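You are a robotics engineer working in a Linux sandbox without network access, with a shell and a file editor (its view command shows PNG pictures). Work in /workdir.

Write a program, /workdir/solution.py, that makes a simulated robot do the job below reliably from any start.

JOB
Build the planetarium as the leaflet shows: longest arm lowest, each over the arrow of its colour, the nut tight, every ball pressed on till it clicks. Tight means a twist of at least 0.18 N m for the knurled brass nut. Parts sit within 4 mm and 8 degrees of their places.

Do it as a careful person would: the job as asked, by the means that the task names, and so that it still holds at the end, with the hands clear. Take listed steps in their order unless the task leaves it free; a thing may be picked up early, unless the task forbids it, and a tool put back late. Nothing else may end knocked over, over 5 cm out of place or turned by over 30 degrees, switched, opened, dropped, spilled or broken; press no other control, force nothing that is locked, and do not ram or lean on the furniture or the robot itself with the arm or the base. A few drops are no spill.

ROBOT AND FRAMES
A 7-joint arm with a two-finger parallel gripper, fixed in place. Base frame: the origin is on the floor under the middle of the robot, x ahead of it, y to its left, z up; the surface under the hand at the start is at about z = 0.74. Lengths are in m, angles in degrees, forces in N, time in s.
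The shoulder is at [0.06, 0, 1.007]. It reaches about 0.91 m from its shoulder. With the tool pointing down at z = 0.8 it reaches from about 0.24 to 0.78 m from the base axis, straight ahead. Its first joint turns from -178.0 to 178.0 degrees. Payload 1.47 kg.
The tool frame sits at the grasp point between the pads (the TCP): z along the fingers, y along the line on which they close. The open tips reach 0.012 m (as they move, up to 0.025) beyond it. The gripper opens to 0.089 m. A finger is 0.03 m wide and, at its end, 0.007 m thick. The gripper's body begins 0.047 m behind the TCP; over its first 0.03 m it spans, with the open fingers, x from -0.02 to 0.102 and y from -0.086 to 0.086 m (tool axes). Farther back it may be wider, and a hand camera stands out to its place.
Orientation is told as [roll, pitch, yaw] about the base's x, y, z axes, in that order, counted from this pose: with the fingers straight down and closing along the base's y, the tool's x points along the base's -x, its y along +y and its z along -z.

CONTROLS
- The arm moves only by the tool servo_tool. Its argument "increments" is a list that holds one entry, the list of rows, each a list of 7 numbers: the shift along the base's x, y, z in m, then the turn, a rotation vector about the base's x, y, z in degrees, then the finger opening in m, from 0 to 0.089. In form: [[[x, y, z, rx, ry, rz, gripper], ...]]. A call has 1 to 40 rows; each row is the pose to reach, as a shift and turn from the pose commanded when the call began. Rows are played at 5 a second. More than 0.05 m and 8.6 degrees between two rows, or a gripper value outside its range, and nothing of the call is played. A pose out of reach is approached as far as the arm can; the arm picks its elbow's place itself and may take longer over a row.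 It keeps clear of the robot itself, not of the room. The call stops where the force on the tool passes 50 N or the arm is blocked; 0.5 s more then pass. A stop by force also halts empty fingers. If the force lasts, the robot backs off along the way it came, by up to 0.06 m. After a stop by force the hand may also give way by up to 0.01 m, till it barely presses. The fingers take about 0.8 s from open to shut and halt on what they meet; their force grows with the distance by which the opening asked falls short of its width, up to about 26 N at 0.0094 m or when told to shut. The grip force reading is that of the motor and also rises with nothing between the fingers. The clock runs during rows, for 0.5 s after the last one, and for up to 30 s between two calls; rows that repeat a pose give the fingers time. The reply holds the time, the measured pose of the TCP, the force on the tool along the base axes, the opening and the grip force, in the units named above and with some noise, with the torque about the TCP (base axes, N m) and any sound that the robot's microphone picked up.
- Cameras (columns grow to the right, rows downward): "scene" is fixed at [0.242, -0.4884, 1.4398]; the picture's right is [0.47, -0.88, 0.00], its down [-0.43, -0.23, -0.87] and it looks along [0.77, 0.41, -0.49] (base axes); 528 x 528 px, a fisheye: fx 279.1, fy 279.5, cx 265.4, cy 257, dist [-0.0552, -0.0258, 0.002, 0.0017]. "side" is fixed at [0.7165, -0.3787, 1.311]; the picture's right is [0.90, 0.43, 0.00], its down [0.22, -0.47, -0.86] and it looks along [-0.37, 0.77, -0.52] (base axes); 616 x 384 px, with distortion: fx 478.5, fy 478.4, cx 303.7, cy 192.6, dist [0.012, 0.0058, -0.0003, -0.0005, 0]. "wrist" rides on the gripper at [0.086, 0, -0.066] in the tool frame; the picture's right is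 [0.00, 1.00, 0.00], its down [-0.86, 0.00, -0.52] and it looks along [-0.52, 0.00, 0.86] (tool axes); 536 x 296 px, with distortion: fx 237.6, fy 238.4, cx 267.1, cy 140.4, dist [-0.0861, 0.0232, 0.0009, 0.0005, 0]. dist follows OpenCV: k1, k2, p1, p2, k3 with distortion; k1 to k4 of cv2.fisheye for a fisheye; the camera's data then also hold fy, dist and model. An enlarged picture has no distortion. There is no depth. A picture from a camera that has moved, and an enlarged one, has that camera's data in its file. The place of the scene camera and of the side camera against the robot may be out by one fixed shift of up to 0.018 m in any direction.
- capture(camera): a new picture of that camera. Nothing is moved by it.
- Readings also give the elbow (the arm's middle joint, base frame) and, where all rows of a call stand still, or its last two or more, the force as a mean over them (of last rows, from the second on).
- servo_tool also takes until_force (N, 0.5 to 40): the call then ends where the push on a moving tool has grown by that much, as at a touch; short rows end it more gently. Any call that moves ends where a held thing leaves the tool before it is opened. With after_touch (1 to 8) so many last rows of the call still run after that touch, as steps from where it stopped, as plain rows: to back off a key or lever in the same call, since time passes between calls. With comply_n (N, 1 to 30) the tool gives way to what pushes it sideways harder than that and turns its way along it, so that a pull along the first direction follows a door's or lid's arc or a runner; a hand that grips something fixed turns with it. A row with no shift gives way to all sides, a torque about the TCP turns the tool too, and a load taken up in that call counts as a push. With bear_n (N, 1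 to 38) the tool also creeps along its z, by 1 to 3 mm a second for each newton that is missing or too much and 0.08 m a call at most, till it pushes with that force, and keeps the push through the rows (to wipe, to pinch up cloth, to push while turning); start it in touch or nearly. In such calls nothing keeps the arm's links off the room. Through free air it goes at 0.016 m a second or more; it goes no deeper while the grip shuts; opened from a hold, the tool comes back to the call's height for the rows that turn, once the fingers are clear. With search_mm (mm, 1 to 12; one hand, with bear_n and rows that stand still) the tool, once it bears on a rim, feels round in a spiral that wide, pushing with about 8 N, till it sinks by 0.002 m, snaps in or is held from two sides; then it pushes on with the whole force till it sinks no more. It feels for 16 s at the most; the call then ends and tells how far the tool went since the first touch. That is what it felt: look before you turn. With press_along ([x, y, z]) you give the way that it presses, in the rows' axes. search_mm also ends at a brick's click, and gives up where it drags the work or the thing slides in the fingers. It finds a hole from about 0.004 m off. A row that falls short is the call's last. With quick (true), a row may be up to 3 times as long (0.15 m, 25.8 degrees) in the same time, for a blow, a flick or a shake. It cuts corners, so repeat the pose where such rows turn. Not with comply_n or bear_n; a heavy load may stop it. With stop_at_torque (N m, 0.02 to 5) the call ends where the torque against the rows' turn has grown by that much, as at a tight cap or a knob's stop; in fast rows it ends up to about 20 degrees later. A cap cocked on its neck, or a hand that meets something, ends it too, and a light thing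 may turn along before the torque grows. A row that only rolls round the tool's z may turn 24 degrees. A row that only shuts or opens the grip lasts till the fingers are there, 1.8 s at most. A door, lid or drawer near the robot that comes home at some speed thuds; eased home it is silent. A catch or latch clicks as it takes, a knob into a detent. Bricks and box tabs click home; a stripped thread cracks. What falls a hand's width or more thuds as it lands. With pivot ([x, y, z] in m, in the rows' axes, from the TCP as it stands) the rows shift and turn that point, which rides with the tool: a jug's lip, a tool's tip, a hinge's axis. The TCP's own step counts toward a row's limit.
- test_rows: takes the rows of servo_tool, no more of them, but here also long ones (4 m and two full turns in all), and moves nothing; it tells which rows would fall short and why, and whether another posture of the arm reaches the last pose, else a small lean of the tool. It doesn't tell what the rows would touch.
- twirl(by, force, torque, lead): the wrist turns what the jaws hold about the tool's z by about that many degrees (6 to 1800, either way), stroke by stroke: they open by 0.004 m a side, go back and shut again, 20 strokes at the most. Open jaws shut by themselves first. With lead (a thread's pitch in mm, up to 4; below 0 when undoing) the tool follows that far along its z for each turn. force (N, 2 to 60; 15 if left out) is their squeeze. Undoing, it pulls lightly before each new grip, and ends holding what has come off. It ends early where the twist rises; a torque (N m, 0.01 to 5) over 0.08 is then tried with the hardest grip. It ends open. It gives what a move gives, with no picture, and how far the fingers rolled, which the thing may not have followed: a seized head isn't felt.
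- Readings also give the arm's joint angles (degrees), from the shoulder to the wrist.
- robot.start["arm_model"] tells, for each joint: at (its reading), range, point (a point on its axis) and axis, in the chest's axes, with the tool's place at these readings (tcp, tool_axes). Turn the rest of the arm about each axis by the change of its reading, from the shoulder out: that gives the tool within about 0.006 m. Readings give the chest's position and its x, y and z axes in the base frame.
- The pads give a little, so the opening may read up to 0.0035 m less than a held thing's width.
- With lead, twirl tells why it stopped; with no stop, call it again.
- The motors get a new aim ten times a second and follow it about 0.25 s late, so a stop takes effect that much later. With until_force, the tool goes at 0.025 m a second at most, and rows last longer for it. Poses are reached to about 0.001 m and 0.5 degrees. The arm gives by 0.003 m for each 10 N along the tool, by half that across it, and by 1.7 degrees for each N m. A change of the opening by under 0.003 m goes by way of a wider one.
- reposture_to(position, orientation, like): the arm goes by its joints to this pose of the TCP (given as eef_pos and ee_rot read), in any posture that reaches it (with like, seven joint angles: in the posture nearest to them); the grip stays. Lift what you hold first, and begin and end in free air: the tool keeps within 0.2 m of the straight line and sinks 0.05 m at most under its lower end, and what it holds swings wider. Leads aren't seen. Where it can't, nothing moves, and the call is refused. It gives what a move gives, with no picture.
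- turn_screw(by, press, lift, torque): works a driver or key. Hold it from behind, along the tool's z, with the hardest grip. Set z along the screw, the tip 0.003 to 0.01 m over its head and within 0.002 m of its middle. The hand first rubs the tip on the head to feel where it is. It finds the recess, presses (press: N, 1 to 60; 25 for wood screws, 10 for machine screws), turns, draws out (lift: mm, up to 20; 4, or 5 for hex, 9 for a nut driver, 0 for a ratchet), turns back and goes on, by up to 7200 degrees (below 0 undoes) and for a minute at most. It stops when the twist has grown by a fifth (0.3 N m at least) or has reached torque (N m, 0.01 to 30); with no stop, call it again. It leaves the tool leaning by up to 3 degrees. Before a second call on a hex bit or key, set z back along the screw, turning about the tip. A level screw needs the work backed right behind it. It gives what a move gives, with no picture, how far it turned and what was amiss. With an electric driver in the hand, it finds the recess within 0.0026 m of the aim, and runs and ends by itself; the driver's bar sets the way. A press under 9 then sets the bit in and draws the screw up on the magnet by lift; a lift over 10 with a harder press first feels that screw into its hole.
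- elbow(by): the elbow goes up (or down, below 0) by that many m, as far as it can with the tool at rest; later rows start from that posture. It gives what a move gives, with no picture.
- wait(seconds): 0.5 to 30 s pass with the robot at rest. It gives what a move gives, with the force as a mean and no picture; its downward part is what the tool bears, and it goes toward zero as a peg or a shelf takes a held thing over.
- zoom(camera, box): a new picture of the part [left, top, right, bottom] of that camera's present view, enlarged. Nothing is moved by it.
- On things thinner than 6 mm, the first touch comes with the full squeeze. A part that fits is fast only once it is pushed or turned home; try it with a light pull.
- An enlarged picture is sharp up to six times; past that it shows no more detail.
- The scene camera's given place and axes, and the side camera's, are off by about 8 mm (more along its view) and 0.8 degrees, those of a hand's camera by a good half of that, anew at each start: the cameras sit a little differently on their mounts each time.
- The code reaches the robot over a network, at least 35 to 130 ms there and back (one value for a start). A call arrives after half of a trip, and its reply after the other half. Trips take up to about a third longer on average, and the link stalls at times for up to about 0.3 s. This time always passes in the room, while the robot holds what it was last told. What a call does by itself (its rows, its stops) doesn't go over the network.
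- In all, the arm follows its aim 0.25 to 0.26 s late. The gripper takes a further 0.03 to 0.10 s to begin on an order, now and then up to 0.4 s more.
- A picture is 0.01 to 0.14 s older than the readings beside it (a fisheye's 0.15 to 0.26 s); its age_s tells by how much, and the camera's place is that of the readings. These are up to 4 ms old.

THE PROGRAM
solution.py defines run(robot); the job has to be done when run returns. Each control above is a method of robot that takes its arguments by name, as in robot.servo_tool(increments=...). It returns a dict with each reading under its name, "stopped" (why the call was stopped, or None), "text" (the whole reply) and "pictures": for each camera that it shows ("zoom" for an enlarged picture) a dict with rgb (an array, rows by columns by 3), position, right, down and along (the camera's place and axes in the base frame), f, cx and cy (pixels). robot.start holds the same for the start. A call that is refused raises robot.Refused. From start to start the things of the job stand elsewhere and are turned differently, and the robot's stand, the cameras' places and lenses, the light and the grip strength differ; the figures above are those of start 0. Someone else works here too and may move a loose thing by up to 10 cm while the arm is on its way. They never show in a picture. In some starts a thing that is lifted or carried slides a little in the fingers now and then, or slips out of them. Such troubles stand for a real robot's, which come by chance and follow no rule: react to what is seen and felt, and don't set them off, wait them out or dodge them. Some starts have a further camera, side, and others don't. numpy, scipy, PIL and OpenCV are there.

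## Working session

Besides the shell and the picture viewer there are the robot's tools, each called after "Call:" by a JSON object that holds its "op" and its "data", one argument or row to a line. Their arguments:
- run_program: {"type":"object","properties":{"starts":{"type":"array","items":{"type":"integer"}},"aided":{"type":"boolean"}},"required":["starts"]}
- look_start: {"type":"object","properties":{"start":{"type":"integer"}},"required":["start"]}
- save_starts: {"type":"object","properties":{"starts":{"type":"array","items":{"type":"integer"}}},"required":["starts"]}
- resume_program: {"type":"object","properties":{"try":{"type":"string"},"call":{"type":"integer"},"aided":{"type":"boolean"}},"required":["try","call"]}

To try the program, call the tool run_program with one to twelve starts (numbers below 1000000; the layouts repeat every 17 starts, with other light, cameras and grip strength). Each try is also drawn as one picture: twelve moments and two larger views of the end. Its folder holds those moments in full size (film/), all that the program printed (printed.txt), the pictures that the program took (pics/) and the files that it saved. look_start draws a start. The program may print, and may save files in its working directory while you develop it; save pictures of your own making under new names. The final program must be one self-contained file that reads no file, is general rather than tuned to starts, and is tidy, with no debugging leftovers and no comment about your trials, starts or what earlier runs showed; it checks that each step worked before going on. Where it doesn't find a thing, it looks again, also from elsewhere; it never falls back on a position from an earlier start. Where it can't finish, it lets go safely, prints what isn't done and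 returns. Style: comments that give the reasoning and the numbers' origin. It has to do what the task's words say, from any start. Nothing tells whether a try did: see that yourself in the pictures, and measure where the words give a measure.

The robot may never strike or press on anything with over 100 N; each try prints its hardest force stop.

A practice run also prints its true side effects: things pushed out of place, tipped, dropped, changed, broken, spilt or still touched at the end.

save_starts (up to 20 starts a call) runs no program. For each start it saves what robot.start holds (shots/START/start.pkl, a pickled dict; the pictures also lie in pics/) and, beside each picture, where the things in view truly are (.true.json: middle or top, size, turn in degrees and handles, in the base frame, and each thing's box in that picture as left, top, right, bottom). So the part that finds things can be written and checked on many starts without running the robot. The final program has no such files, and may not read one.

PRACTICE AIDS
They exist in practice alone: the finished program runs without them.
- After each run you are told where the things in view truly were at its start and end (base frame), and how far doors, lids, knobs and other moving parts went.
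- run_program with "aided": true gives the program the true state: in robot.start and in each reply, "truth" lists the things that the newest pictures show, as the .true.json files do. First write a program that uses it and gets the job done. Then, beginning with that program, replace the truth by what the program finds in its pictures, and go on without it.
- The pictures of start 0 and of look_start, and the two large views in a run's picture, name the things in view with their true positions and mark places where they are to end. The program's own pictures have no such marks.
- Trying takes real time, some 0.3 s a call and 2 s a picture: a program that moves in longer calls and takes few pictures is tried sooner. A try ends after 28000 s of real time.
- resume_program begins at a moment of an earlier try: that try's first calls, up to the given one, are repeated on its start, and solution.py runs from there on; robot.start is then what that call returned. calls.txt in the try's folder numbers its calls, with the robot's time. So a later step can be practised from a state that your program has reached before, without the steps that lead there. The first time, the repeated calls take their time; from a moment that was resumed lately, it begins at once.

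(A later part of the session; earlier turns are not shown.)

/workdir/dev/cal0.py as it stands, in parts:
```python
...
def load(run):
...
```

View /workdir/v/a.png

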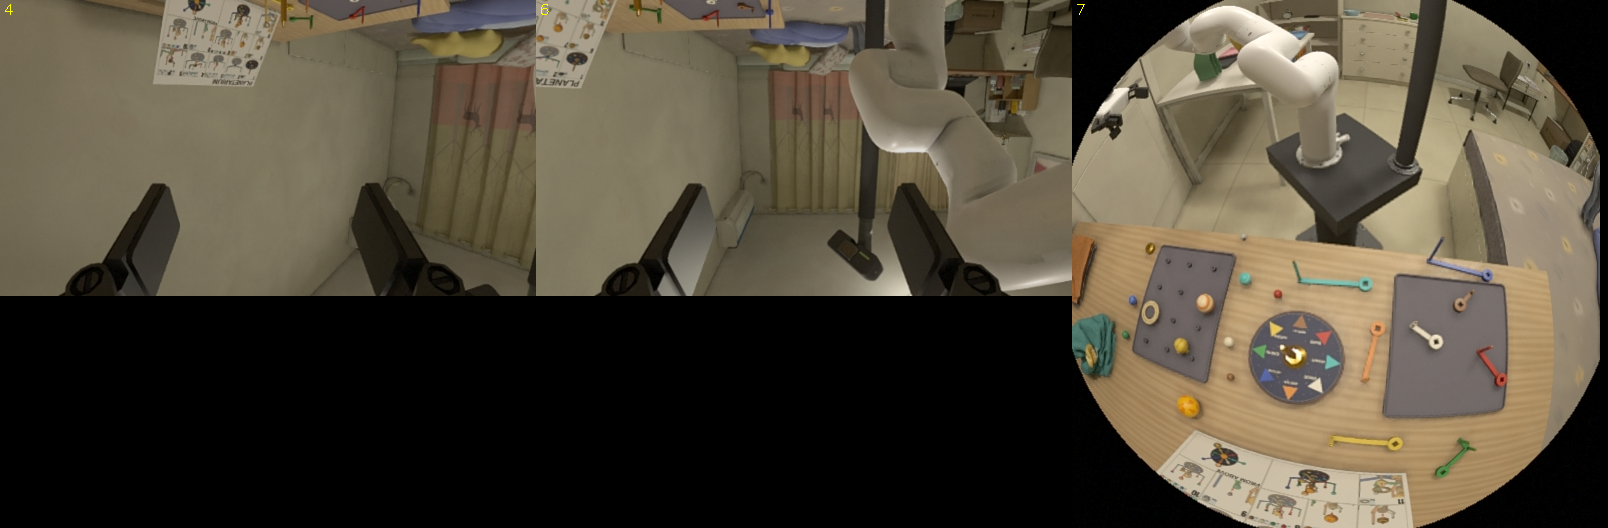

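```bash
mkdir -p /workdir/src; cd /workdir/src; df -h /workdir | tail -1; cat > 10_geometry.py <<'E'
import cv2
import numpy as np
from scipy import ndimage
from scipy.spatial.transform import Rotation

X, Y, Z = np.eye(3)


class Trouble(Exception):
    """A step did not work out; the message says which."""


# ------------------------------------------------------------------ geometry
# Lengths are in mm and angles in degrees; poses are 4 x 4 matrices.

def rot(vector):
    return Rotation.from_rotvec(np.radians(vector)).as_matrix()


def rotvec(matrix):
    return np.degrees(Rotation.from_matrix(matrix).as_rotvec())


def pose(turn=np.eye(3), place=(0, 0, 0)):
    T = np.eye(4)
    T[:3, :3], T[:3, 3] = turn, place
    return T


def inverse(T):
    return pose(T[:3, :3].T, -T[:3, :3].T @ T[:3, 3])


def apply(T, points):
    return np.asarray(points, float) @ T[:3, :3].T + T[:3, 3]


def shifted(T, by):
    return pose(T[:3, :3], T[:3, 3] + by)


def norm(v):
    return np.linalg.norm(v, axis=-1)


def unit(v):
    return v / np.maximum(norm(v), 1e-12)[..., None]


def wrap(angle):
    return (angle + 180) % 360 - 180


def bearing(v):
    return np.degrees(np.arctan2(v[..., 1], v[..., 0]))


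def heading(angle):
    a = np.radians(angle)
    return np.stack([np.cos(a), np.sin(a), np.zeros_like(a)], -1)


def angle_between(a, b):
    return np.degrees(np.arccos(np.clip((unit(a) * unit(b)).sum(-1), -1, 1)))


def tilt_of(T):
    return angle_between(T[:3, 2], Z)


def swing(a, b):
    """The shortest turn that takes direction a to direction b."""
    axis = np.cross(a, b)
    if norm(axis) < 1e-9:
        axis = np.cross(a, X if abs(unit(a)[0]) < 0.9 else Y)
    return rot(unit(axis) * angle_between(a, b))


def apart(A, B):
    """Distance and angle between two poses."""
    return norm(A[:3, 3] - B[:3, 3]), norm(rotvec(B[:3, :3] @ A[:3, :3].T))


def between(A, B, share):
    turn = rot(share * rotvec(B[:3, :3] @ A[:3, :3].T)) @ A[:3, :3]
    return pose(turn, A[:3, 3] + share * (B[:3, 3] - A[:3, 3]))


def pointing_down(yaw, lean=0):
    """Tool axes with the camera on the side opposite to yaw. A positive lean swings
    the hand away from its camera's side, so that the camera looks more steeply down."""
    return rot(yaw * Z) @ rot(lean * Y) @ np.diag([-1., 1., -1.])


def circle(radius, z=0., x=0., y=0., n=48):
    return radius * heading(np.arange(n) * 360 / n) + (x, y, z)


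def cylinder(radius, low, high, x=0., y=0.):
    return np.vstack([circle(radius, low, x, y), circle(radius, high, x, y)])


def corners(x0, x1, y0, y1, z0, z1):
    return np.array([[x, y, z] for x in (x0, x1) for y in (y0, y1) for z in (z0, z1)], float)


def beads(a, b, radius, spacing=None):
    """A rod as a row of spheres (x, y, z, radius), for clearance sums."""
    a, b = np.asarray(a, float), np.asarray(b, float)
    n = int(np.ceil(norm(b - a) / (spacing or radius))) + 1
    return with_radius(np.linspace(a, b, n), radius)


def with_radius(points, radius):
    points = np.atleast_2d(points)
    return np.column_stack([points, np.full(len(points), radius)])


def moved(T, spheres):
    return np.column_stack([apply(T, spheres[:, :3]), spheres[:, 3]])


E
cat > 20_robot.py <<'E'
# ------------------------------------------------------------------ the robot

OPEN = 89.
# The hand camera's nominal place in the tool frame (columns: right, down, along).
MOUNT = pose(rot(-31.09 * Y) @ rot(90 * Z), (86.4, 0, -66.3))


def finger_reach(gap):
    """How far the tips lie beyond the TCP: each finger swings on 55 mm links,
    which gives the stated 12 mm when open and 25 mm at most."""
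    return np.sqrt(55 ** 2 - (gap / 2 - 9) ** 2) - 30


def hand_boxes(gap):
    """The hand as boxes (x0, x1, y0, y1, z0, z1) in the tool frame, from the stated
    sizes and from pictures of it. The first four are the fingers."""
    g, tip = gap / 2, finger_reach(gap)
    elbow = 54 + 0.36 * gap
    side = [(-16, 16, g, g + 7, tip - 42, tip), (-10, 10, g + 7, g + 14, tip - 42, tip - 11),
            (-17, 17, min(g, 14), g + 22, -60, tip - 40), (-17, 17, g + 22, g + 36, -70, tip - 52),
            (-10, 10, 40, elbow, -100, tip - 58)]
    boxes = [b for x0, x1, y0, y1, z0, z1 in side
             for b in ((x0, x1, y0, y1, z0, z1), (x0, x1, -y1, -y0, z0, z1))]
    return np.array(boxes + [
        (-22, 22, -53, 53, -77, -47), (-38, 38, -53, 53, -150, -77),     # body
        (-57, -25, -19, 19, -118, -76),                                  # box on its back
        (68, 104, -16, 16, -86, -48),                                    # camera
        (55, 75, -7, 7, -106, -78), (35, 55, -7, 7, -125, -95),          # its stick
        (-48, 48, -55, 55, -290, -150)], float)                          # wrist


class Chain:
    """The arm's kinematics, from robot.start, for many postures at once."""

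    def __init__(self, start):
        model = start["arm_model"]
        chest = pose(np.array(start["chest axes"]).T, 1000 * np.array(start["chest position"]))
        self.points = apply(chest, 1000 * np.array(model["point"]))
        self.axes = unit(np.array(model["axis"]) @ chest[:3, :3].T)
        self.at = np.array(model["at"], float)
        self.tool = chest @ pose(rot(rotvec(np.array(model["tool_axes"]).T)),
                                 1000 * np.array(model["tcp"]))
        self.shoulder = self.points[0]
        # Plans keep 10 degrees off every stop. They also keep the elbow bent and the
        # wrist short of straight, where the joints would have to race.
        self.low, self.high = np.array(model["range"], float).T + [[10], [-10]]
        self.low[3], self.low[5] = 28, 8

    def forward(self, joints):
        """Tool poses, and each joint's point and axis."""
        n = len(joints)
        R, p = np.tile(np.eye(3), (n, 1, 1)), np.zeros((n, 3))
        points, axes = np.empty((n, 7, 3)), np.empty((n, 7, 3))
        for j, (point, axis) in enumerate(zip(self.points, self.axes)):
            points[:, j], axes[:, j] = R @ point + p, R @ axis
            R = R @ rot((joints[:, j] - self.at[j])[:, None] * axis)
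            p = points[:, j] - R @ point
        T = np.tile(np.eye(4), (n, 1, 1))
        T[:, :3, :3], T[:, :3, 3] = R, p
        return T @ self.tool, points, axes

    def solve(self, goals, near=None):
        """Joint angles for each tool pose, with the elbow as upright as may be,
        and whether the pose is reached."""
        goals = np.asarray(goals).reshape(-1, 4, 4)
        if near is None:
            q = np.tile([0., 10, 0, 100, 0, 70, 0], (len(goals), 1))
            q[:, 0] = bearing(goals[:, :3, 3] - 250 * goals[:, :3, 2] - self.shoulder)
            upright = np.array([swing(T[:3, 2], -Z) @ T[:3, 0] for T in goals])
            q[:, 6] = wrap(q[:, 0] - bearing(upright))
        else:
            q = np.broadcast_to(near, (len(goals), 7))
        q = np.clip(q, self.low, self.high)
        for step in range(36):
            T, points, axes = self.forward(q)
            # 4 mm count as much as one degree.
            miss = np.hstack([(goals[:, :3, 3] - T[:, :3, 3]) / 4,
                              rotvec(goals[:, :3, :3] @ T[:, :3, :3].transpose(0, 2, 1))])
            J = np.concatenate([np.cross(axes, T[:, None, :3, 3] - points) * np.pi / 720, axes], 2)
            slope = (J @ miss[..., None])[..., 0]
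            pull = 3e-3 if step < 26 else 0
            slope[:, 2] -= pull * q[:, 2]
            held = ((q <= self.low) & (slope < 0)) | ((q >= self.high) & (slope > 0))
            damping = 2e-3 + 1e4 * held + pull * (np.arange(7) == 2)
            H = J @ J.transpose(0, 2, 1) + damping[:, :, None] * np.eye(7)
            change = np.linalg.solve(H, slope[..., None])[..., 0]
            change /= np.maximum(1, np.abs(change).max(1, keepdims=True) / 20)
            q = np.clip(q + change, self.low, self.high)
        return q, norm(miss) < 0.15

    @staticmethod
    def strain(joints):
        """0 for an easy posture; grows with a swung elbow, a stretched arm or a flat wrist."""
        q = np.atleast_2d(joints)
        return (np.abs(q[:, 2]) / 40 + np.maximum(0, 45 - q[:, 3]) / 20
                + np.maximum(0, 25 - q[:, 5]) / 15 + np.maximum(0, np.abs(q[:, 6]) - 140) / 40
                + np.maximum(0, q[:, 3] - 160) / 15)


class Hand:
    """The robot's controls, in absolute poses."""

    def __init__(self, robot):
        self.robot = robot
        self.chain = Chain(robot.start)
        self.note(robot.start)
        self.aim = self.pose.copy()     # what the robot takes to be the commanded pose
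        self.opening = OPEN

    def note(self, reply):
        turn = Rotation.from_euler("xyz", reply["ee_rot"], degrees=True).as_matrix()
        self.pose = pose(turn @ pointing_down(0), 1000 * np.array(reply["eef_pos"]))
        self.joints = np.array(reply["joint angles"], float)
        self.gap = 1000 * reply["finger_gap"]
        self.force = np.array(reply.get("mean force", reply["force"]), float)
        self.stopped = reply["stopped"] or ""
        self.text = reply["text"]

    def rows(self, poses):
        return [[[*map(float, (T[:3, 3] - self.aim[:3, 3]) / 1000),
                  *map(float, rotvec(T[:3, :3] @ self.aim[:3, :3].T)),
                  float(self.opening / 1000)] for T in poses]]

    def play(self, poses, opening=None, rest=1, **options):
        """Go through the poses, five a second. False if the robot stopped short."""
        if opening is not None:
            self.opening = float(np.clip(opening, 0, OPEN))
        poses = list(poses) + [poses[-1]] * rest
        while poses:
            # A row is a turn from the call's start, so a call stays well under half a turn.
            far = [i for i, T in enumerate(poses) if apart(self.aim, T)[1] > 165]
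            count = min([40] + far)
            now, poses = poses[:count], poses[count:]
            self.note(self.robot.servo_tool(increments=self.rows(now), **options))
            short = self.stopped or "out of reach" in self.text
            if short or "bear_n" in options:
                self.aim = self.pose.copy()
                return not short
            self.aim = now[-1].copy()
        return True

    def line(self, goal, step=20., opening=None, rest=1, **options):
        """A straight move, step mm a row."""
        distance, angle = apart(self.aim, goal)
        n = max(1, int(np.ceil(max(distance / step, angle / 7))))
        poses = [between(self.aim, goal, (i + 1) / n) for i in range(n)]
        return self.play(poses, opening, rest, **options)

    def grip(self, opening):
        return self.play([self.aim], opening, rest=2)

    def settle(self, goal, within, tries=6):
        """The joints stick and slip by some 0.5 mm at the tool, so close in on the
        goal by its reading; within is the sideways error that will do."""
        for _ in range(tries):
            miss = goal[:3, 3] - self.pose[:3, 3]
            distance, angle = apart(self.pose, goal)
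            if norm(miss[:2]) < within and distance < within + 0.8 and angle < 0.5:
                return True
            self.trim(0.7)
            self.line(goal, 5)
        return False

    def trim(self, share):
        """At rest in free air, a steady gap between aim and reading is an error of the aim."""
        self.aim = between(self.aim, self.pose, share)

    def wait(self, seconds=0.5):
        self.note(self.robot.wait(seconds=seconds))

    def reaches(self, poses):
        """The robot's own verdict on a path."""
        picks = np.unique(np.linspace(0, len(poses) - 1, min(len(poses), 12)).round().astype(int))
        try:
            reply = self.robot.test_rows(increments=self.rows([poses[i] for i in picks]))
        except self.robot.Refused:
            return True
        return "would fall short" not in reply["text"]


E
cat > 30_room.py <<'E'
# ------------------------------------------------------------------ clearance and paths

class Room:
    """What is known to stand on the table, as spheres, and how far the hand keeps from it."""

    def __init__(self, hand):
        self.hand = hand
        self.table = 740.       # as stated; measured once the star chart is found
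        self.trays = []         # (pose, half sizes); their floors lie above the table
        self.things = {}        # name: anything with a spheres() method
        self.load = None        # spheres of the held part, in the tool frame
        foot = hand.chain.shoulder * (1, 1, 0)
        self.column = beads(foot + 700 * Z, foot + 1020 * Z, 75, 40)

    def spheres(self, skip=()):
        return np.vstack([self.column] + [t.spheres() for name, t in self.things.items()
                                          if name not in skip and t.pose is not None])

    def floor(self, points):
        """The height of the table or tray under each point."""
        points = np.asarray(points, float)
        height = np.full(points.shape[:-1], self.table)
        for T, half in self.trays:
            local = apply(inverse(T), points)
            height[(np.abs(local[..., :2]) < half).all(-1)] = self.table + TRAY_FLOOR
        return height

    def clearance(self, poses, gap, skip=(), load=None, tips=0., horizon=30.):
        """For each tool pose, the least distance of hand and load to anything (up to
        horizon). The fingertips may come nearer to the floor by tips."""
        poses = np.asarray(poses).reshape(-1, 4, 4)
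        boxes = hand_boxes(gap)
        middle, half = (boxes[:, ::2] + boxes[:, 1::2]) / 2, (boxes[:, 1::2] - boxes[:, ::2]) / 2
        points = np.vstack([corners(*b) for b in boxes]) @ poses[:, :3, :3].transpose(0, 2, 1)
        points += poses[:, None, :3, 3]
        height = points[..., 2] - self.floor(points)
        height[:, :16] += tips
        least = np.minimum(height.min(1), horizon)
        spheres = self.spheres(skip)
        for i, T in enumerate(poses):
            local = (spheres[:, :3] - T[:3, 3]) @ T[:3, :3]
            near = (np.abs(local - (23, 0, -132)) - spheres[:, 3:] < np.add((81, 87, 158), horizon)).all(1)
            if near.any():
                beyond = np.abs(local[near, None] - middle) - half
                distance = norm(np.maximum(beyond, 0)) + np.minimum(beyond.max(-1), 0)
                least[i] = min(least[i], (distance.min(1) - spheres[near, 3]).min())
            if load is not None:
                low, high = load[:, :3].min(0), load[:, :3].max(0)
                reach = spheres[:, 3:] + load[:, 3].max() + horizon
                near = ((local > low - reach) & (local < high + reach)).all(1)
                if near.any():
                    distance = norm(local[near, None] - load[:, :3]) - load[:, 3] - spheres[near, 3:]
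                    least[i] = min(least[i], distance.min())
                world = apply(T, load[:, :3])
                least[i] = min(least[i], (world[:, 2] - load[:, 3] - self.floor(world)).min())
        return least

    def arm_clearance(self, joints):
        """The same for the forearm and wrist links, which are about 100 mm thick."""
        points = self.hand.chain.forward(np.atleast_2d(joints))[1]
        share = np.linspace(0.3, 1, 5)[:, None]
        links = points[:, 3, None] * (1 - share) + points[:, 5, None] * share
        spheres = self.spheres()[len(self.column):]
        spheres = spheres[spheres[:, 2] + spheres[:, 3] > self.table + 60]
        least = links[..., 2].min(1) - self.table
        if len(spheres):
            least = np.minimum(least, (norm(links[:, :, None] - spheres[:, :3]) - spheres[:, 3]).min((1, 2)))
        return least - 70

    def raised(self, T, joints, height):
        """The pose lifted to a height, and drawn in as far as the reach there demands."""
        if T[2, 3] >= height - 5:
            return T, joints
        inward = unit((self.hand.chain.shoulder - T[:3, 3]) * (1, 1, 0))
        tries = [shifted(T, (height - T[2, 3]) * Z + d * inward) for d in (0, 15, 30, 50, 75, 110, -30, -60)]
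        q, ok = self.hand.chain.solve(tries, joints)
        return (tries[ok.argmax()], q[ok.argmax()]) if ok.any() else (None, None)

    def sweep(self, A, qa, B, qb):
        """Poses from A to B. Far apart, they follow even joint moves, so that the
        wrist unwinds the way its stops allow."""
        distance, angle = apart(A, B)
        share = np.linspace(0, 1, int(max(distance / 12, np.abs(qb - qa).max() / 3)) + 2)
        if distance < 160 and angle < 50 and abs(qb[6] - qa[6]) < 90:
            return [between(A, B, s) for s in share]
        poses = self.hand.chain.forward(qa + share[:, None] * (qb - qa))[0]
        first, last = inverse(poses[0]) @ A, inverse(poses[-1]) @ B
        return [T @ between(first, last, s) for T, s in zip(poses, share)]

    def routes(self, goal, joints, gap):
        """Clear ways to the goal, each a list of legs: direct, then over ever greater heights.
        They keep 20 mm from everything, less only near an end that is itself closer."""
        start, now = self.hand.aim, self.hand.joints
        ends = self.clearance([start, goal], gap, load=self.load)
        lowest = min(start[2, 3], goal[2, 3])
        for height in [lowest] + [self.table + h for h in (110, 160, 210, 260, 320, 380)
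                                  if self.table + h > lowest + 15]:
            (A, qa), (B, qb) = self.raised(start, now, height), self.raised(goal, joints, height)
            if A is None or B is None:
                continue
            legs = [self.sweep(*leg) for leg in ((start, now, A, qa), (A, qa, B, qb), (B, qb, goal, joints))
                    if leg[0] is not leg[2]]
            path = np.concatenate(legs)
            need = np.full(len(path), 20.)
            for end, room in zip((start, goal), ends):
                way = norm(path[:, :3, 3] - end[:3, 3])
                aside = norm(path[:, :2, 3] - end[:2, 3])
                need = np.minimum(need, min(room, 6) - 2 + 0.02 * way + 0.3 * aside)
            if (self.clearance(path, gap, load=self.load) >= need).all():
                yield legs

    def travel(self, goal, opening=None, rest=2):
        """Bring the hand to a pose in free air. False if there is no way or the move was stopped."""
        hand = self.hand
        joints, ok = hand.chain.solve([goal, goal], None)
        near, near_ok = hand.chain.solve(goal, hand.joints)
        if near_ok[0] and (not ok[0] or hand.chain.strain(near)[0] < hand.chain.strain(joints)[0] + 1.5):
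            joints, ok = near, near_ok
        if not ok[0]:
            return False
        gap = hand.gap if opening is None else max(hand.gap, opening)
        for legs in self.routes(goal, joints[0], gap):
            rows = [T for leg in legs for T in paced(leg, 45 if self.load is None else 36)]
            if not hand.reaches(rows):
                continue
            return hand.play(rows, opening, rest)
        return False


def paced(leg, step):
    """Rows along a leg, within the robot's limits per row and eased at both ends."""
    steps = [apart(A, B) for A, B in zip(leg, leg[1:])]
    along = np.concatenate([[0], np.cumsum([max(d / step, a / 8, 1e-6) for d, a in steps])])
    n = int(np.ceil(along[-1] + 1))
    speed = np.minimum(1, np.minimum(np.arange(n) + 1, n - np.arange(n)) / 2)
    index = np.interp(np.cumsum(speed) / speed.sum() * along[-1], along, np.arange(len(leg)))
    whole = np.minimum(index.astype(int), len(leg) - 2)
    return [between(leg[i], leg[i + 1], s - i) for i, s in zip(whole, index)]


E
cd ..; python3 -c "
import json,glob,numpy as np
for i in range(17):
    T={}
    for f in glob.glob(f'shots/{i}/pics/*.true.json'):
        for t in json.load(open(f))['things']: T[t['name']]=t
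    az=lambda t:np.degrees(np.arctan2(t['centre'][1],t['centre'][0]-.06))
    b=az(T['star chart base']); a=[az(t)-b for t in T.values()]
    print(i,round(b),round(min(a)),round(max(a)),end=' | ')
"
```

```text
/dev/vda        252G  1.5G   80G   2% /
0 55 -40 51 | 1 40 -47 48 | 2 -1 -46 55 | 3 -2 -64 63 | 4 57 -51 41 | 5 39 -49 63 | 6 40 -41 49 | 7 38 -33 50 | 8 57 -54 36 | 9 6 -64 58 | 10 49 -42 45 | 11 -11 -58 61 | 12 7 -52 55 | 13 13 -53 44 | 14 50 -54 45 | 15 5 -60 55 | 16 2 -53 58 | 
```

```bash
cd /workdir; ls; ls runs dev src; cat src/10_geometry.py
```

```text
dev
pics
runs
shots
solution.py
src
start0
v
dev:
__pycache__
cal0.py
meas.py
mont.py
t.py
x0.py

runs:
002_start1
003_start16
004_start8
005_start8
006_start8
007_start8
008_start8
009_start10

src:
10_geometry.py
20_robot.py
30_room.py
import cv2
import numpy as np
from scipy import ndimage
from scipy.spatial.transform import Rotation

X, Y, Z = np.eye(3)


class Trouble(Exception):
    """A step did not work out; the message says which."""


# ------------------------------------------------------------------ geometry
# Lengths are in mm and angles in degrees; poses are 4 x 4 matrices.

def rot(vector):
    return Rotation.from_rotvec(np.radians(vector)).as_matrix()


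def rotvec(matrix):
    return np.degrees(Rotation.from_matrix(matrix).as_rotvec())


def pose(turn=np.eye(3), place=(0, 0, 0)):
    T = np.eye(4)
    T[:3, :3], T[:3, 3] = turn, place
    return T


def inverse(T):
    return pose(T[:3, :3].T, -T[:3, :3].T @ T[:3, 3])


def apply(T, points):
    return np.asarray(points, float) @ T[:3, :3].T + T[:3, 3]


def shifted(T, by):
    return pose(T[:3, :3], T[:3, 3] + by)


def norm(v):
    return np.linalg.norm(v, axis=-1)


def unit(v):
    return v / np.maximum(norm(v), 1e-12)[..., None]


def wrap(angle):
    return (angle + 180) % 360 - 180


def bearing(v):
    return np.degrees(np.arctan2(v[..., 1], v[..., 0]))


def heading(angle):
    a = np.radians(angle)
    return np.stack([np.cos(a), np.sin(a), np.zeros_like(a)], -1)


def angle_between(a, b):
    return np.degrees(np.arccos(np.clip((unit(a) * unit(b)).sum(-1), -1, 1)))


def tilt_of(T):
    return angle_between(T[:3, 2], Z)


def swing(a, b):
    """The shortest turn that takes direction a to direction b."""
    axis = np.cross(a, b)
    if norm(axis) < 1e-9:
        axis = np.cross(a, X if abs(unit(a)[0]) < 0.9 else Y)
    return rot(unit(axis) * angle_between(a, b))


def apart(A, B):
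    """Distance and angle between two poses."""
    return norm(A[:3, 3] - B[:3, 3]), norm(rotvec(B[:3, :3] @ A[:3, :3].T))


def between(A, B, share):
    turn = rot(share * rotvec(B[:3, :3] @ A[:3, :3].T)) @ A[:3, :3]
    return pose(turn, A[:3, 3] + share * (B[:3, 3] - A[:3, 3]))


def pointing_down(yaw, lean=0):
    """Tool axes with the camera on the side opposite to yaw. A positive lean swings
    the hand away from its camera's side, so that the camera looks more steeply down."""
    return rot(yaw * Z) @ rot(lean * Y) @ np.diag([-1., 1., -1.])


def circle(radius, z=0., x=0., y=0., n=48):
    return radius * heading(np.arange(n) * 360 / n) + (x, y, z)


def cylinder(radius, low, high, x=0., y=0.):
    return np.vstack([circle(radius, low, x, y), circle(radius, high, x, y)])


def corners(x0, x1, y0, y1, z0, z1):
    return np.array([[x, y, z] for x in (x0, x1) for y in (y0, y1) for z in (z0, z1)], float)


def beads(a, b, radius, spacing=None):
    """A rod as a row of spheres (x, y, z, radius), for clearance sums."""
    a, b = np.asarray(a, float), np.asarray(b, float)
    n = int(np.ceil(norm(b - a) / (spacing or radius))) + 1
    return with_radius(np.linspace(a, b, n), radius)


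def with_radius(points, radius):
    points = np.atleast_2d(points)
    return np.column_stack([points, np.full(len(points), radius)])


def moved(T, spheres):
    return np.column_stack([apply(T, spheres[:, :3]), spheres[:, 3]])
```

```bash
cd /workdir; cat src/20_robot.py; cat src/30_room.py
```

```text
# ------------------------------------------------------------------ the robot

OPEN = 89.
# The hand camera's nominal place in the tool frame (columns: right, down, along).
MOUNT = pose(rot(-31.09 * Y) @ rot(90 * Z), (86.4, 0, -66.3))


def finger_reach(gap):
    """How far the tips lie beyond the TCP: each finger swings on 55 mm links,
    which gives the stated 12 mm when open and 25 mm at most."""
    return np.sqrt(55 ** 2 - (gap / 2 - 9) ** 2) - 30


def hand_boxes(gap):
    """The hand as boxes (x0, x1, y0, y1, z0, z1) in the tool frame, from the stated
    sizes and from pictures of it. The first four are the fingers."""
    g, tip = gap / 2, finger_reach(gap)
    elbow = 54 + 0.36 * gap
    side = [(-16, 16, g, g + 7, tip - 42, tip), (-10, 10, g + 7, g + 14, tip - 42, tip - 11),
            (-17, 17, min(g, 14), g + 22, -60, tip - 40), (-17, 17, g + 22, g + 36, -70, tip - 52),
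            (-10, 10, 40, elbow, -100, tip - 58)]
    boxes = [b for x0, x1, y0, y1, z0, z1 in side
             for b in ((x0, x1, y0, y1, z0, z1), (x0, x1, -y1, -y0, z0, z1))]
    return np.array(boxes + [
        (-22, 22, -53, 53, -77, -47), (-38, 38, -53, 53, -150, -77),     # body
        (-57, -25, -19, 19, -118, -76),                                  # box on its back
        (68, 104, -16, 16, -86, -48),                                    # camera
        (55, 75, -7, 7, -106, -78), (35, 55, -7, 7, -125, -95),          # its stick
        (-48, 48, -55, 55, -290, -150)], float)                          # wrist


class Chain:
    """The arm's kinematics, from robot.start, for many postures at once."""

    def __init__(self, start):
        model = start["arm_model"]
        chest = pose(np.array(start["chest axes"]).T, 1000 * np.array(start["chest position"]))
        self.points = apply(chest, 1000 * np.array(model["point"]))
        self.axes = unit(np.array(model["axis"]) @ chest[:3, :3].T)
        self.at = np.array(model["at"], float)
        self.tool = chest @ pose(rot(rotvec(np.array(model["tool_axes"]).T)),
                                 1000 * np.array(model["tcp"]))
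        self.shoulder = self.points[0]
        # Plans keep 10 degrees off every stop. They also keep the elbow bent and the
        # wrist short of straight, where the joints would have to race.
        self.low, self.high = np.array(model["range"], float).T + [[10], [-10]]
        self.low[3], self.low[5] = 28, 8

    def forward(self, joints):
        """Tool poses, and each joint's point and axis."""
        n = len(joints)
        R, p = np.tile(np.eye(3), (n, 1, 1)), np.zeros((n, 3))
        points, axes = np.empty((n, 7, 3)), np.empty((n, 7, 3))
        for j, (point, axis) in enumerate(zip(self.points, self.axes)):
            points[:, j], axes[:, j] = R @ point + p, R @ axis
            R = R @ rot((joints[:, j] - self.at[j])[:, None] * axis)
            p = points[:, j] - R @ point
        T = np.tile(np.eye(4), (n, 1, 1))
        T[:, :3, :3], T[:, :3, 3] = R, p
        return T @ self.tool, points, axes

    def solve(self, goals, near=None):
        """Joint angles for each tool pose, with the elbow as upright as may be,
        and whether the pose is reached."""
        goals = np.asarray(goals).reshape(-1, 4, 4)
        if near is None:
            q = np.tile([0., 10, 0, 100, 0, 70, 0], (len(goals), 1))
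            q[:, 0] = bearing(goals[:, :3, 3] - 250 * goals[:, :3, 2] - self.shoulder)
            upright = np.array([swing(T[:3, 2], -Z) @ T[:3, 0] for T in goals])
            q[:, 6] = wrap(q[:, 0] - bearing(upright))
        else:
            q = np.broadcast_to(near, (len(goals), 7))
        q = np.clip(q, self.low, self.high)
        for step in range(36):
            T, points, axes = self.forward(q)
            # 4 mm count as much as one degree.
            miss = np.hstack([(goals[:, :3, 3] - T[:, :3, 3]) / 4,
                              rotvec(goals[:, :3, :3] @ T[:, :3, :3].transpose(0, 2, 1))])
            J = np.concatenate([np.cross(axes, T[:, None, :3, 3] - points) * np.pi / 720, axes], 2)
            slope = (J @ miss[..., None])[..., 0]
            pull = 3e-3 if step < 26 else 0
            slope[:, 2] -= pull * q[:, 2]
            held = ((q <= self.low) & (slope < 0)) | ((q >= self.high) & (slope > 0))
            damping = 2e-3 + 1e4 * held + pull * (np.arange(7) == 2)
            H = J @ J.transpose(0, 2, 1) + damping[:, :, None] * np.eye(7)
            change = np.linalg.solve(H, slope[..., None])[..., 0]
            change /= np.maximum(1, np.abs(change).max(1, keepdims=True) / 20)
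            q = np.clip(q + change, self.low, self.high)
        return q, norm(miss) < 0.15

    @staticmethod
    def strain(joints):
        """0 for an easy posture; grows with a swung elbow, a stretched arm or a flat wrist."""
        q = np.atleast_2d(joints)
        return (np.abs(q[:, 2]) / 40 + np.maximum(0, 45 - q[:, 3]) / 20
                + np.maximum(0, 25 - q[:, 5]) / 15 + np.maximum(0, np.abs(q[:, 6]) - 140) / 40
                + np.maximum(0, q[:, 3] - 160) / 15)


class Hand:
    """The robot's controls, in absolute poses."""

    def __init__(self, robot):
        self.robot = robot
        self.chain = Chain(robot.start)
        self.note(robot.start)
        self.aim = self.pose.copy()     # what the robot takes to be the commanded pose
        self.opening = OPEN

    def note(self, reply):
        turn = Rotation.from_euler("xyz", reply["ee_rot"], degrees=True).as_matrix()
        self.pose = pose(turn @ pointing_down(0), 1000 * np.array(reply["eef_pos"]))
        self.joints = np.array(reply["joint angles"], float)
        self.gap = 1000 * reply["finger_gap"]
        self.force = np.array(reply.get("mean force", reply["force"]), float)
        self.stopped = reply["stopped"] or ""
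        self.text = reply["text"]

    def rows(self, poses):
        return [[[*map(float, (T[:3, 3] - self.aim[:3, 3]) / 1000),
                  *map(float, rotvec(T[:3, :3] @ self.aim[:3, :3].T)),
                  float(self.opening / 1000)] for T in poses]]

    def play(self, poses, opening=None, rest=1, **options):
        """Go through the poses, five a second. False if the robot stopped short."""
        if opening is not None:
            self.opening = float(np.clip(opening, 0, OPEN))
        poses = list(poses) + [poses[-1]] * rest
        while poses:
            # A row is a turn from the call's start, so a call stays well under half a turn.
            far = [i for i, T in enumerate(poses) if apart(self.aim, T)[1] > 165]
            count = min([40] + far)
            now, poses = poses[:count], poses[count:]
            self.note(self.robot.servo_tool(increments=self.rows(now), **options))
            short = self.stopped or "out of reach" in self.text
            if short or "bear_n" in options:
                self.aim = self.pose.copy()
                return not short
            self.aim = now[-1].copy()
        return True

    def line(self, goal, step=20., opening=None, rest=1, **options):
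        """A straight move, step mm a row."""
        distance, angle = apart(self.aim, goal)
        n = max(1, int(np.ceil(max(distance / step, angle / 7))))
        poses = [between(self.aim, goal, (i + 1) / n) for i in range(n)]
        return self.play(poses, opening, rest, **options)

    def grip(self, opening):
        return self.play([self.aim], opening, rest=2)

    def settle(self, goal, within, tries=6):
        """The joints stick and slip by some 0.5 mm at the tool, so close in on the
        goal by its reading; within is the sideways error that will do."""
        for _ in range(tries):
            miss = goal[:3, 3] - self.pose[:3, 3]
            distance, angle = apart(self.pose, goal)
            if norm(miss[:2]) < within and distance < within + 0.8 and angle < 0.5:
                return True
            self.trim(0.7)
            self.line(goal, 5)
        return False

    def trim(self, share):
        """At rest in free air, a steady gap between aim and reading is an error of the aim."""
        self.aim = between(self.aim, self.pose, share)

    def wait(self, seconds=0.5):
        self.note(self.robot.wait(seconds=seconds))

    def reaches(self, poses):
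        """The robot's own verdict on a path."""
        picks = np.unique(np.linspace(0, len(poses) - 1, min(len(poses), 12)).round().astype(int))
        try:
            reply = self.robot.test_rows(increments=self.rows([poses[i] for i in picks]))
        except self.robot.Refused:
            return True
        return "would fall short" not in reply["text"]


# ------------------------------------------------------------------ clearance and paths

class Room:
    """What is known to stand on the table, as spheres, and how far the hand keeps from it."""

    def __init__(self, hand):
        self.hand = hand
        self.table = 740.       # as stated; measured once the star chart is found
        self.trays = []         # (pose, half sizes); their floors lie above the table
        self.things = {}        # name: anything with a spheres() method
        self.load = None        # spheres of the held part, in the tool frame
        foot = hand.chain.shoulder * (1, 1, 0)
        self.column = beads(foot + 700 * Z, foot + 1020 * Z, 75, 40)

    def spheres(self, skip=()):
        return np.vstack([self.column] + [t.spheres() for name, t in self.things.items()
                                          if name not in skip and t.pose is not None])

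    def floor(self, points):
        """The height of the table or tray under each point."""
        points = np.asarray(points, float)
        height = np.full(points.shape[:-1], self.table)
        for T, half in self.trays:
            local = apply(inverse(T), points)
            height[(np.abs(local[..., :2]) < half).all(-1)] = self.table + TRAY_FLOOR
        return height

    def clearance(self, poses, gap, skip=(), load=None, tips=0., horizon=30.):
        """For each tool pose, the least distance of hand and load to anything (up to
        horizon). The fingertips may come nearer to the floor by tips."""
        poses = np.asarray(poses).reshape(-1, 4, 4)
        boxes = hand_boxes(gap)
        middle, half = (boxes[:, ::2] + boxes[:, 1::2]) / 2, (boxes[:, 1::2] - boxes[:, ::2]) / 2
        points = np.vstack([corners(*b) for b in boxes]) @ poses[:, :3, :3].transpose(0, 2, 1)
        points += poses[:, None, :3, 3]
        height = points[..., 2] - self.floor(points)
        height[:, :16] += tips
        least = np.minimum(height.min(1), horizon)
        spheres = self.spheres(skip)
        for i, T in enumerate(poses):
            local = (spheres[:, :3] - T[:3, 3]) @ T[:3, :3]
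            near = (np.abs(local - (23, 0, -132)) - spheres[:, 3:] < np.add((81, 87, 158), horizon)).all(1)
            if near.any():
                beyond = np.abs(local[near, None] - middle) - half
                distance = norm(np.maximum(beyond, 0)) + np.minimum(beyond.max(-1), 0)
                least[i] = min(least[i], (distance.min(1) - spheres[near, 3]).min())
            if load is not None:
                low, high = load[:, :3].min(0), load[:, :3].max(0)
                reach = spheres[:, 3:] + load[:, 3].max() + horizon
                near = ((local > low - reach) & (local < high + reach)).all(1)
                if near.any():
                    distance = norm(local[near, None] - load[:, :3]) - load[:, 3] - spheres[near, 3:]
                    least[i] = min(least[i], distance.min())
                world = apply(T, load[:, :3])
                least[i] = min(least[i], (world[:, 2] - load[:, 3] - self.floor(world)).min())
        return least

    def arm_clearance(self, joints):
        """The same for the forearm and wrist links, which are about 100 mm thick."""
        points = self.hand.chain.forward(np.atleast_2d(joints))[1]
        share = np.linspace(0.3, 1, 5)[:, None]
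        links = points[:, 3, None] * (1 - share) + points[:, 5, None] * share
        spheres = self.spheres()[len(self.column):]
        spheres = spheres[spheres[:, 2] + spheres[:, 3] > self.table + 60]
        least = links[..., 2].min(1) - self.table
        if len(spheres):
            least = np.minimum(least, (norm(links[:, :, None] - spheres[:, :3]) - spheres[:, 3]).min((1, 2)))
        return least - 70

    def raised(self, T, joints, height):
        """The pose lifted to a height, and drawn in as far as the reach there demands."""
        if T[2, 3] >= height - 5:
            return T, joints
        inward = unit((self.hand.chain.shoulder - T[:3, 3]) * (1, 1, 0))
        tries = [shifted(T, (height - T[2, 3]) * Z + d * inward) for d in (0, 15, 30, 50, 75, 110, -30, -60)]
        q, ok = self.hand.chain.solve(tries, joints)
        return (tries[ok.argmax()], q[ok.argmax()]) if ok.any() else (None, None)

    def sweep(self, A, qa, B, qb):
        """Poses from A to B. Far apart, they follow even joint moves, so that the
        wrist unwinds the way its stops allow."""
        distance, angle = apart(A, B)
        share = np.linspace(0, 1, int(max(distance / 12, np.abs(qb - qa).max() / 3)) + 2)
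        if distance < 160 and angle < 50 and abs(qb[6] - qa[6]) < 90:
            return [between(A, B, s) for s in share]
        poses = self.hand.chain.forward(qa + share[:, None] * (qb - qa))[0]
        first, last = inverse(poses[0]) @ A, inverse(poses[-1]) @ B
        return [T @ between(first, last, s) for T, s in zip(poses, share)]

    def routes(self, goal, joints, gap):
        """Clear ways to the goal, each a list of legs: direct, then over ever greater heights.
        They keep 20 mm from everything, less only near an end that is itself closer."""
        start, now = self.hand.aim, self.hand.joints
        ends = self.clearance([start, goal], gap, load=self.load)
        lowest = min(start[2, 3], goal[2, 3])
        for height in [lowest] + [self.table + h for h in (110, 160, 210, 260, 320, 380)
                                  if self.table + h > lowest + 15]:
            (A, qa), (B, qb) = self.raised(start, now, height), self.raised(goal, joints, height)
            if A is None or B is None:
                continue
            legs = [self.sweep(*leg) for leg in ((start, now, A, qa), (A, qa, B, qb), (B, qb, goal, joints))
                    if leg[0] is not leg[2]]
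            path = np.concatenate(legs)
            need = np.full(len(path), 20.)
            for end, room in zip((start, goal), ends):
                way = norm(path[:, :3, 3] - end[:3, 3])
                aside = norm(path[:, :2, 3] - end[:2, 3])
                need = np.minimum(need, min(room, 6) - 2 + 0.02 * way + 0.3 * aside)
            if (self.clearance(path, gap, load=self.load) >= need).all():
                yield legs

    def travel(self, goal, opening=None, rest=2):
        """Bring the hand to a pose in free air. False if there is no way or the move was stopped."""
        hand = self.hand
        joints, ok = hand.chain.solve([goal, goal], None)
        near, near_ok = hand.chain.solve(goal, hand.joints)
        if near_ok[0] and (not ok[0] or hand.chain.strain(near)[0] < hand.chain.strain(joints)[0] + 1.5):
            joints, ok = near, near_ok
        if not ok[0]:
            return False
        gap = hand.gap if opening is None else max(hand.gap, opening)
        for legs in self.routes(goal, joints[0], gap):
            rows = [T for leg in legs for T in paced(leg, 45 if self.load is None else 36)]
            if not hand.reaches(rows):
                continue
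            return hand.play(rows, opening, rest)
        return False


def paced(leg, step):
    """Rows along a leg, within the robot's limits per row and eased at both ends."""
    steps = [apart(A, B) for A, B in zip(leg, leg[1:])]
    along = np.concatenate([[0], np.cumsum([max(d / step, a / 8, 1e-6) for d, a in steps])])
    n = int(np.ceil(along[-1] + 1))
    speed = np.minimum(1, np.minimum(np.arange(n) + 1, n - np.arange(n)) / 2)
    index = np.interp(np.cumsum(speed) / speed.sum() * along[-1], along, np.arange(len(leg)))
    whole = np.minimum(index.astype(int), len(leg) - 2)
    return [between(leg[i], leg[i + 1], s - i) for i, s in zip(whole, index)]
```

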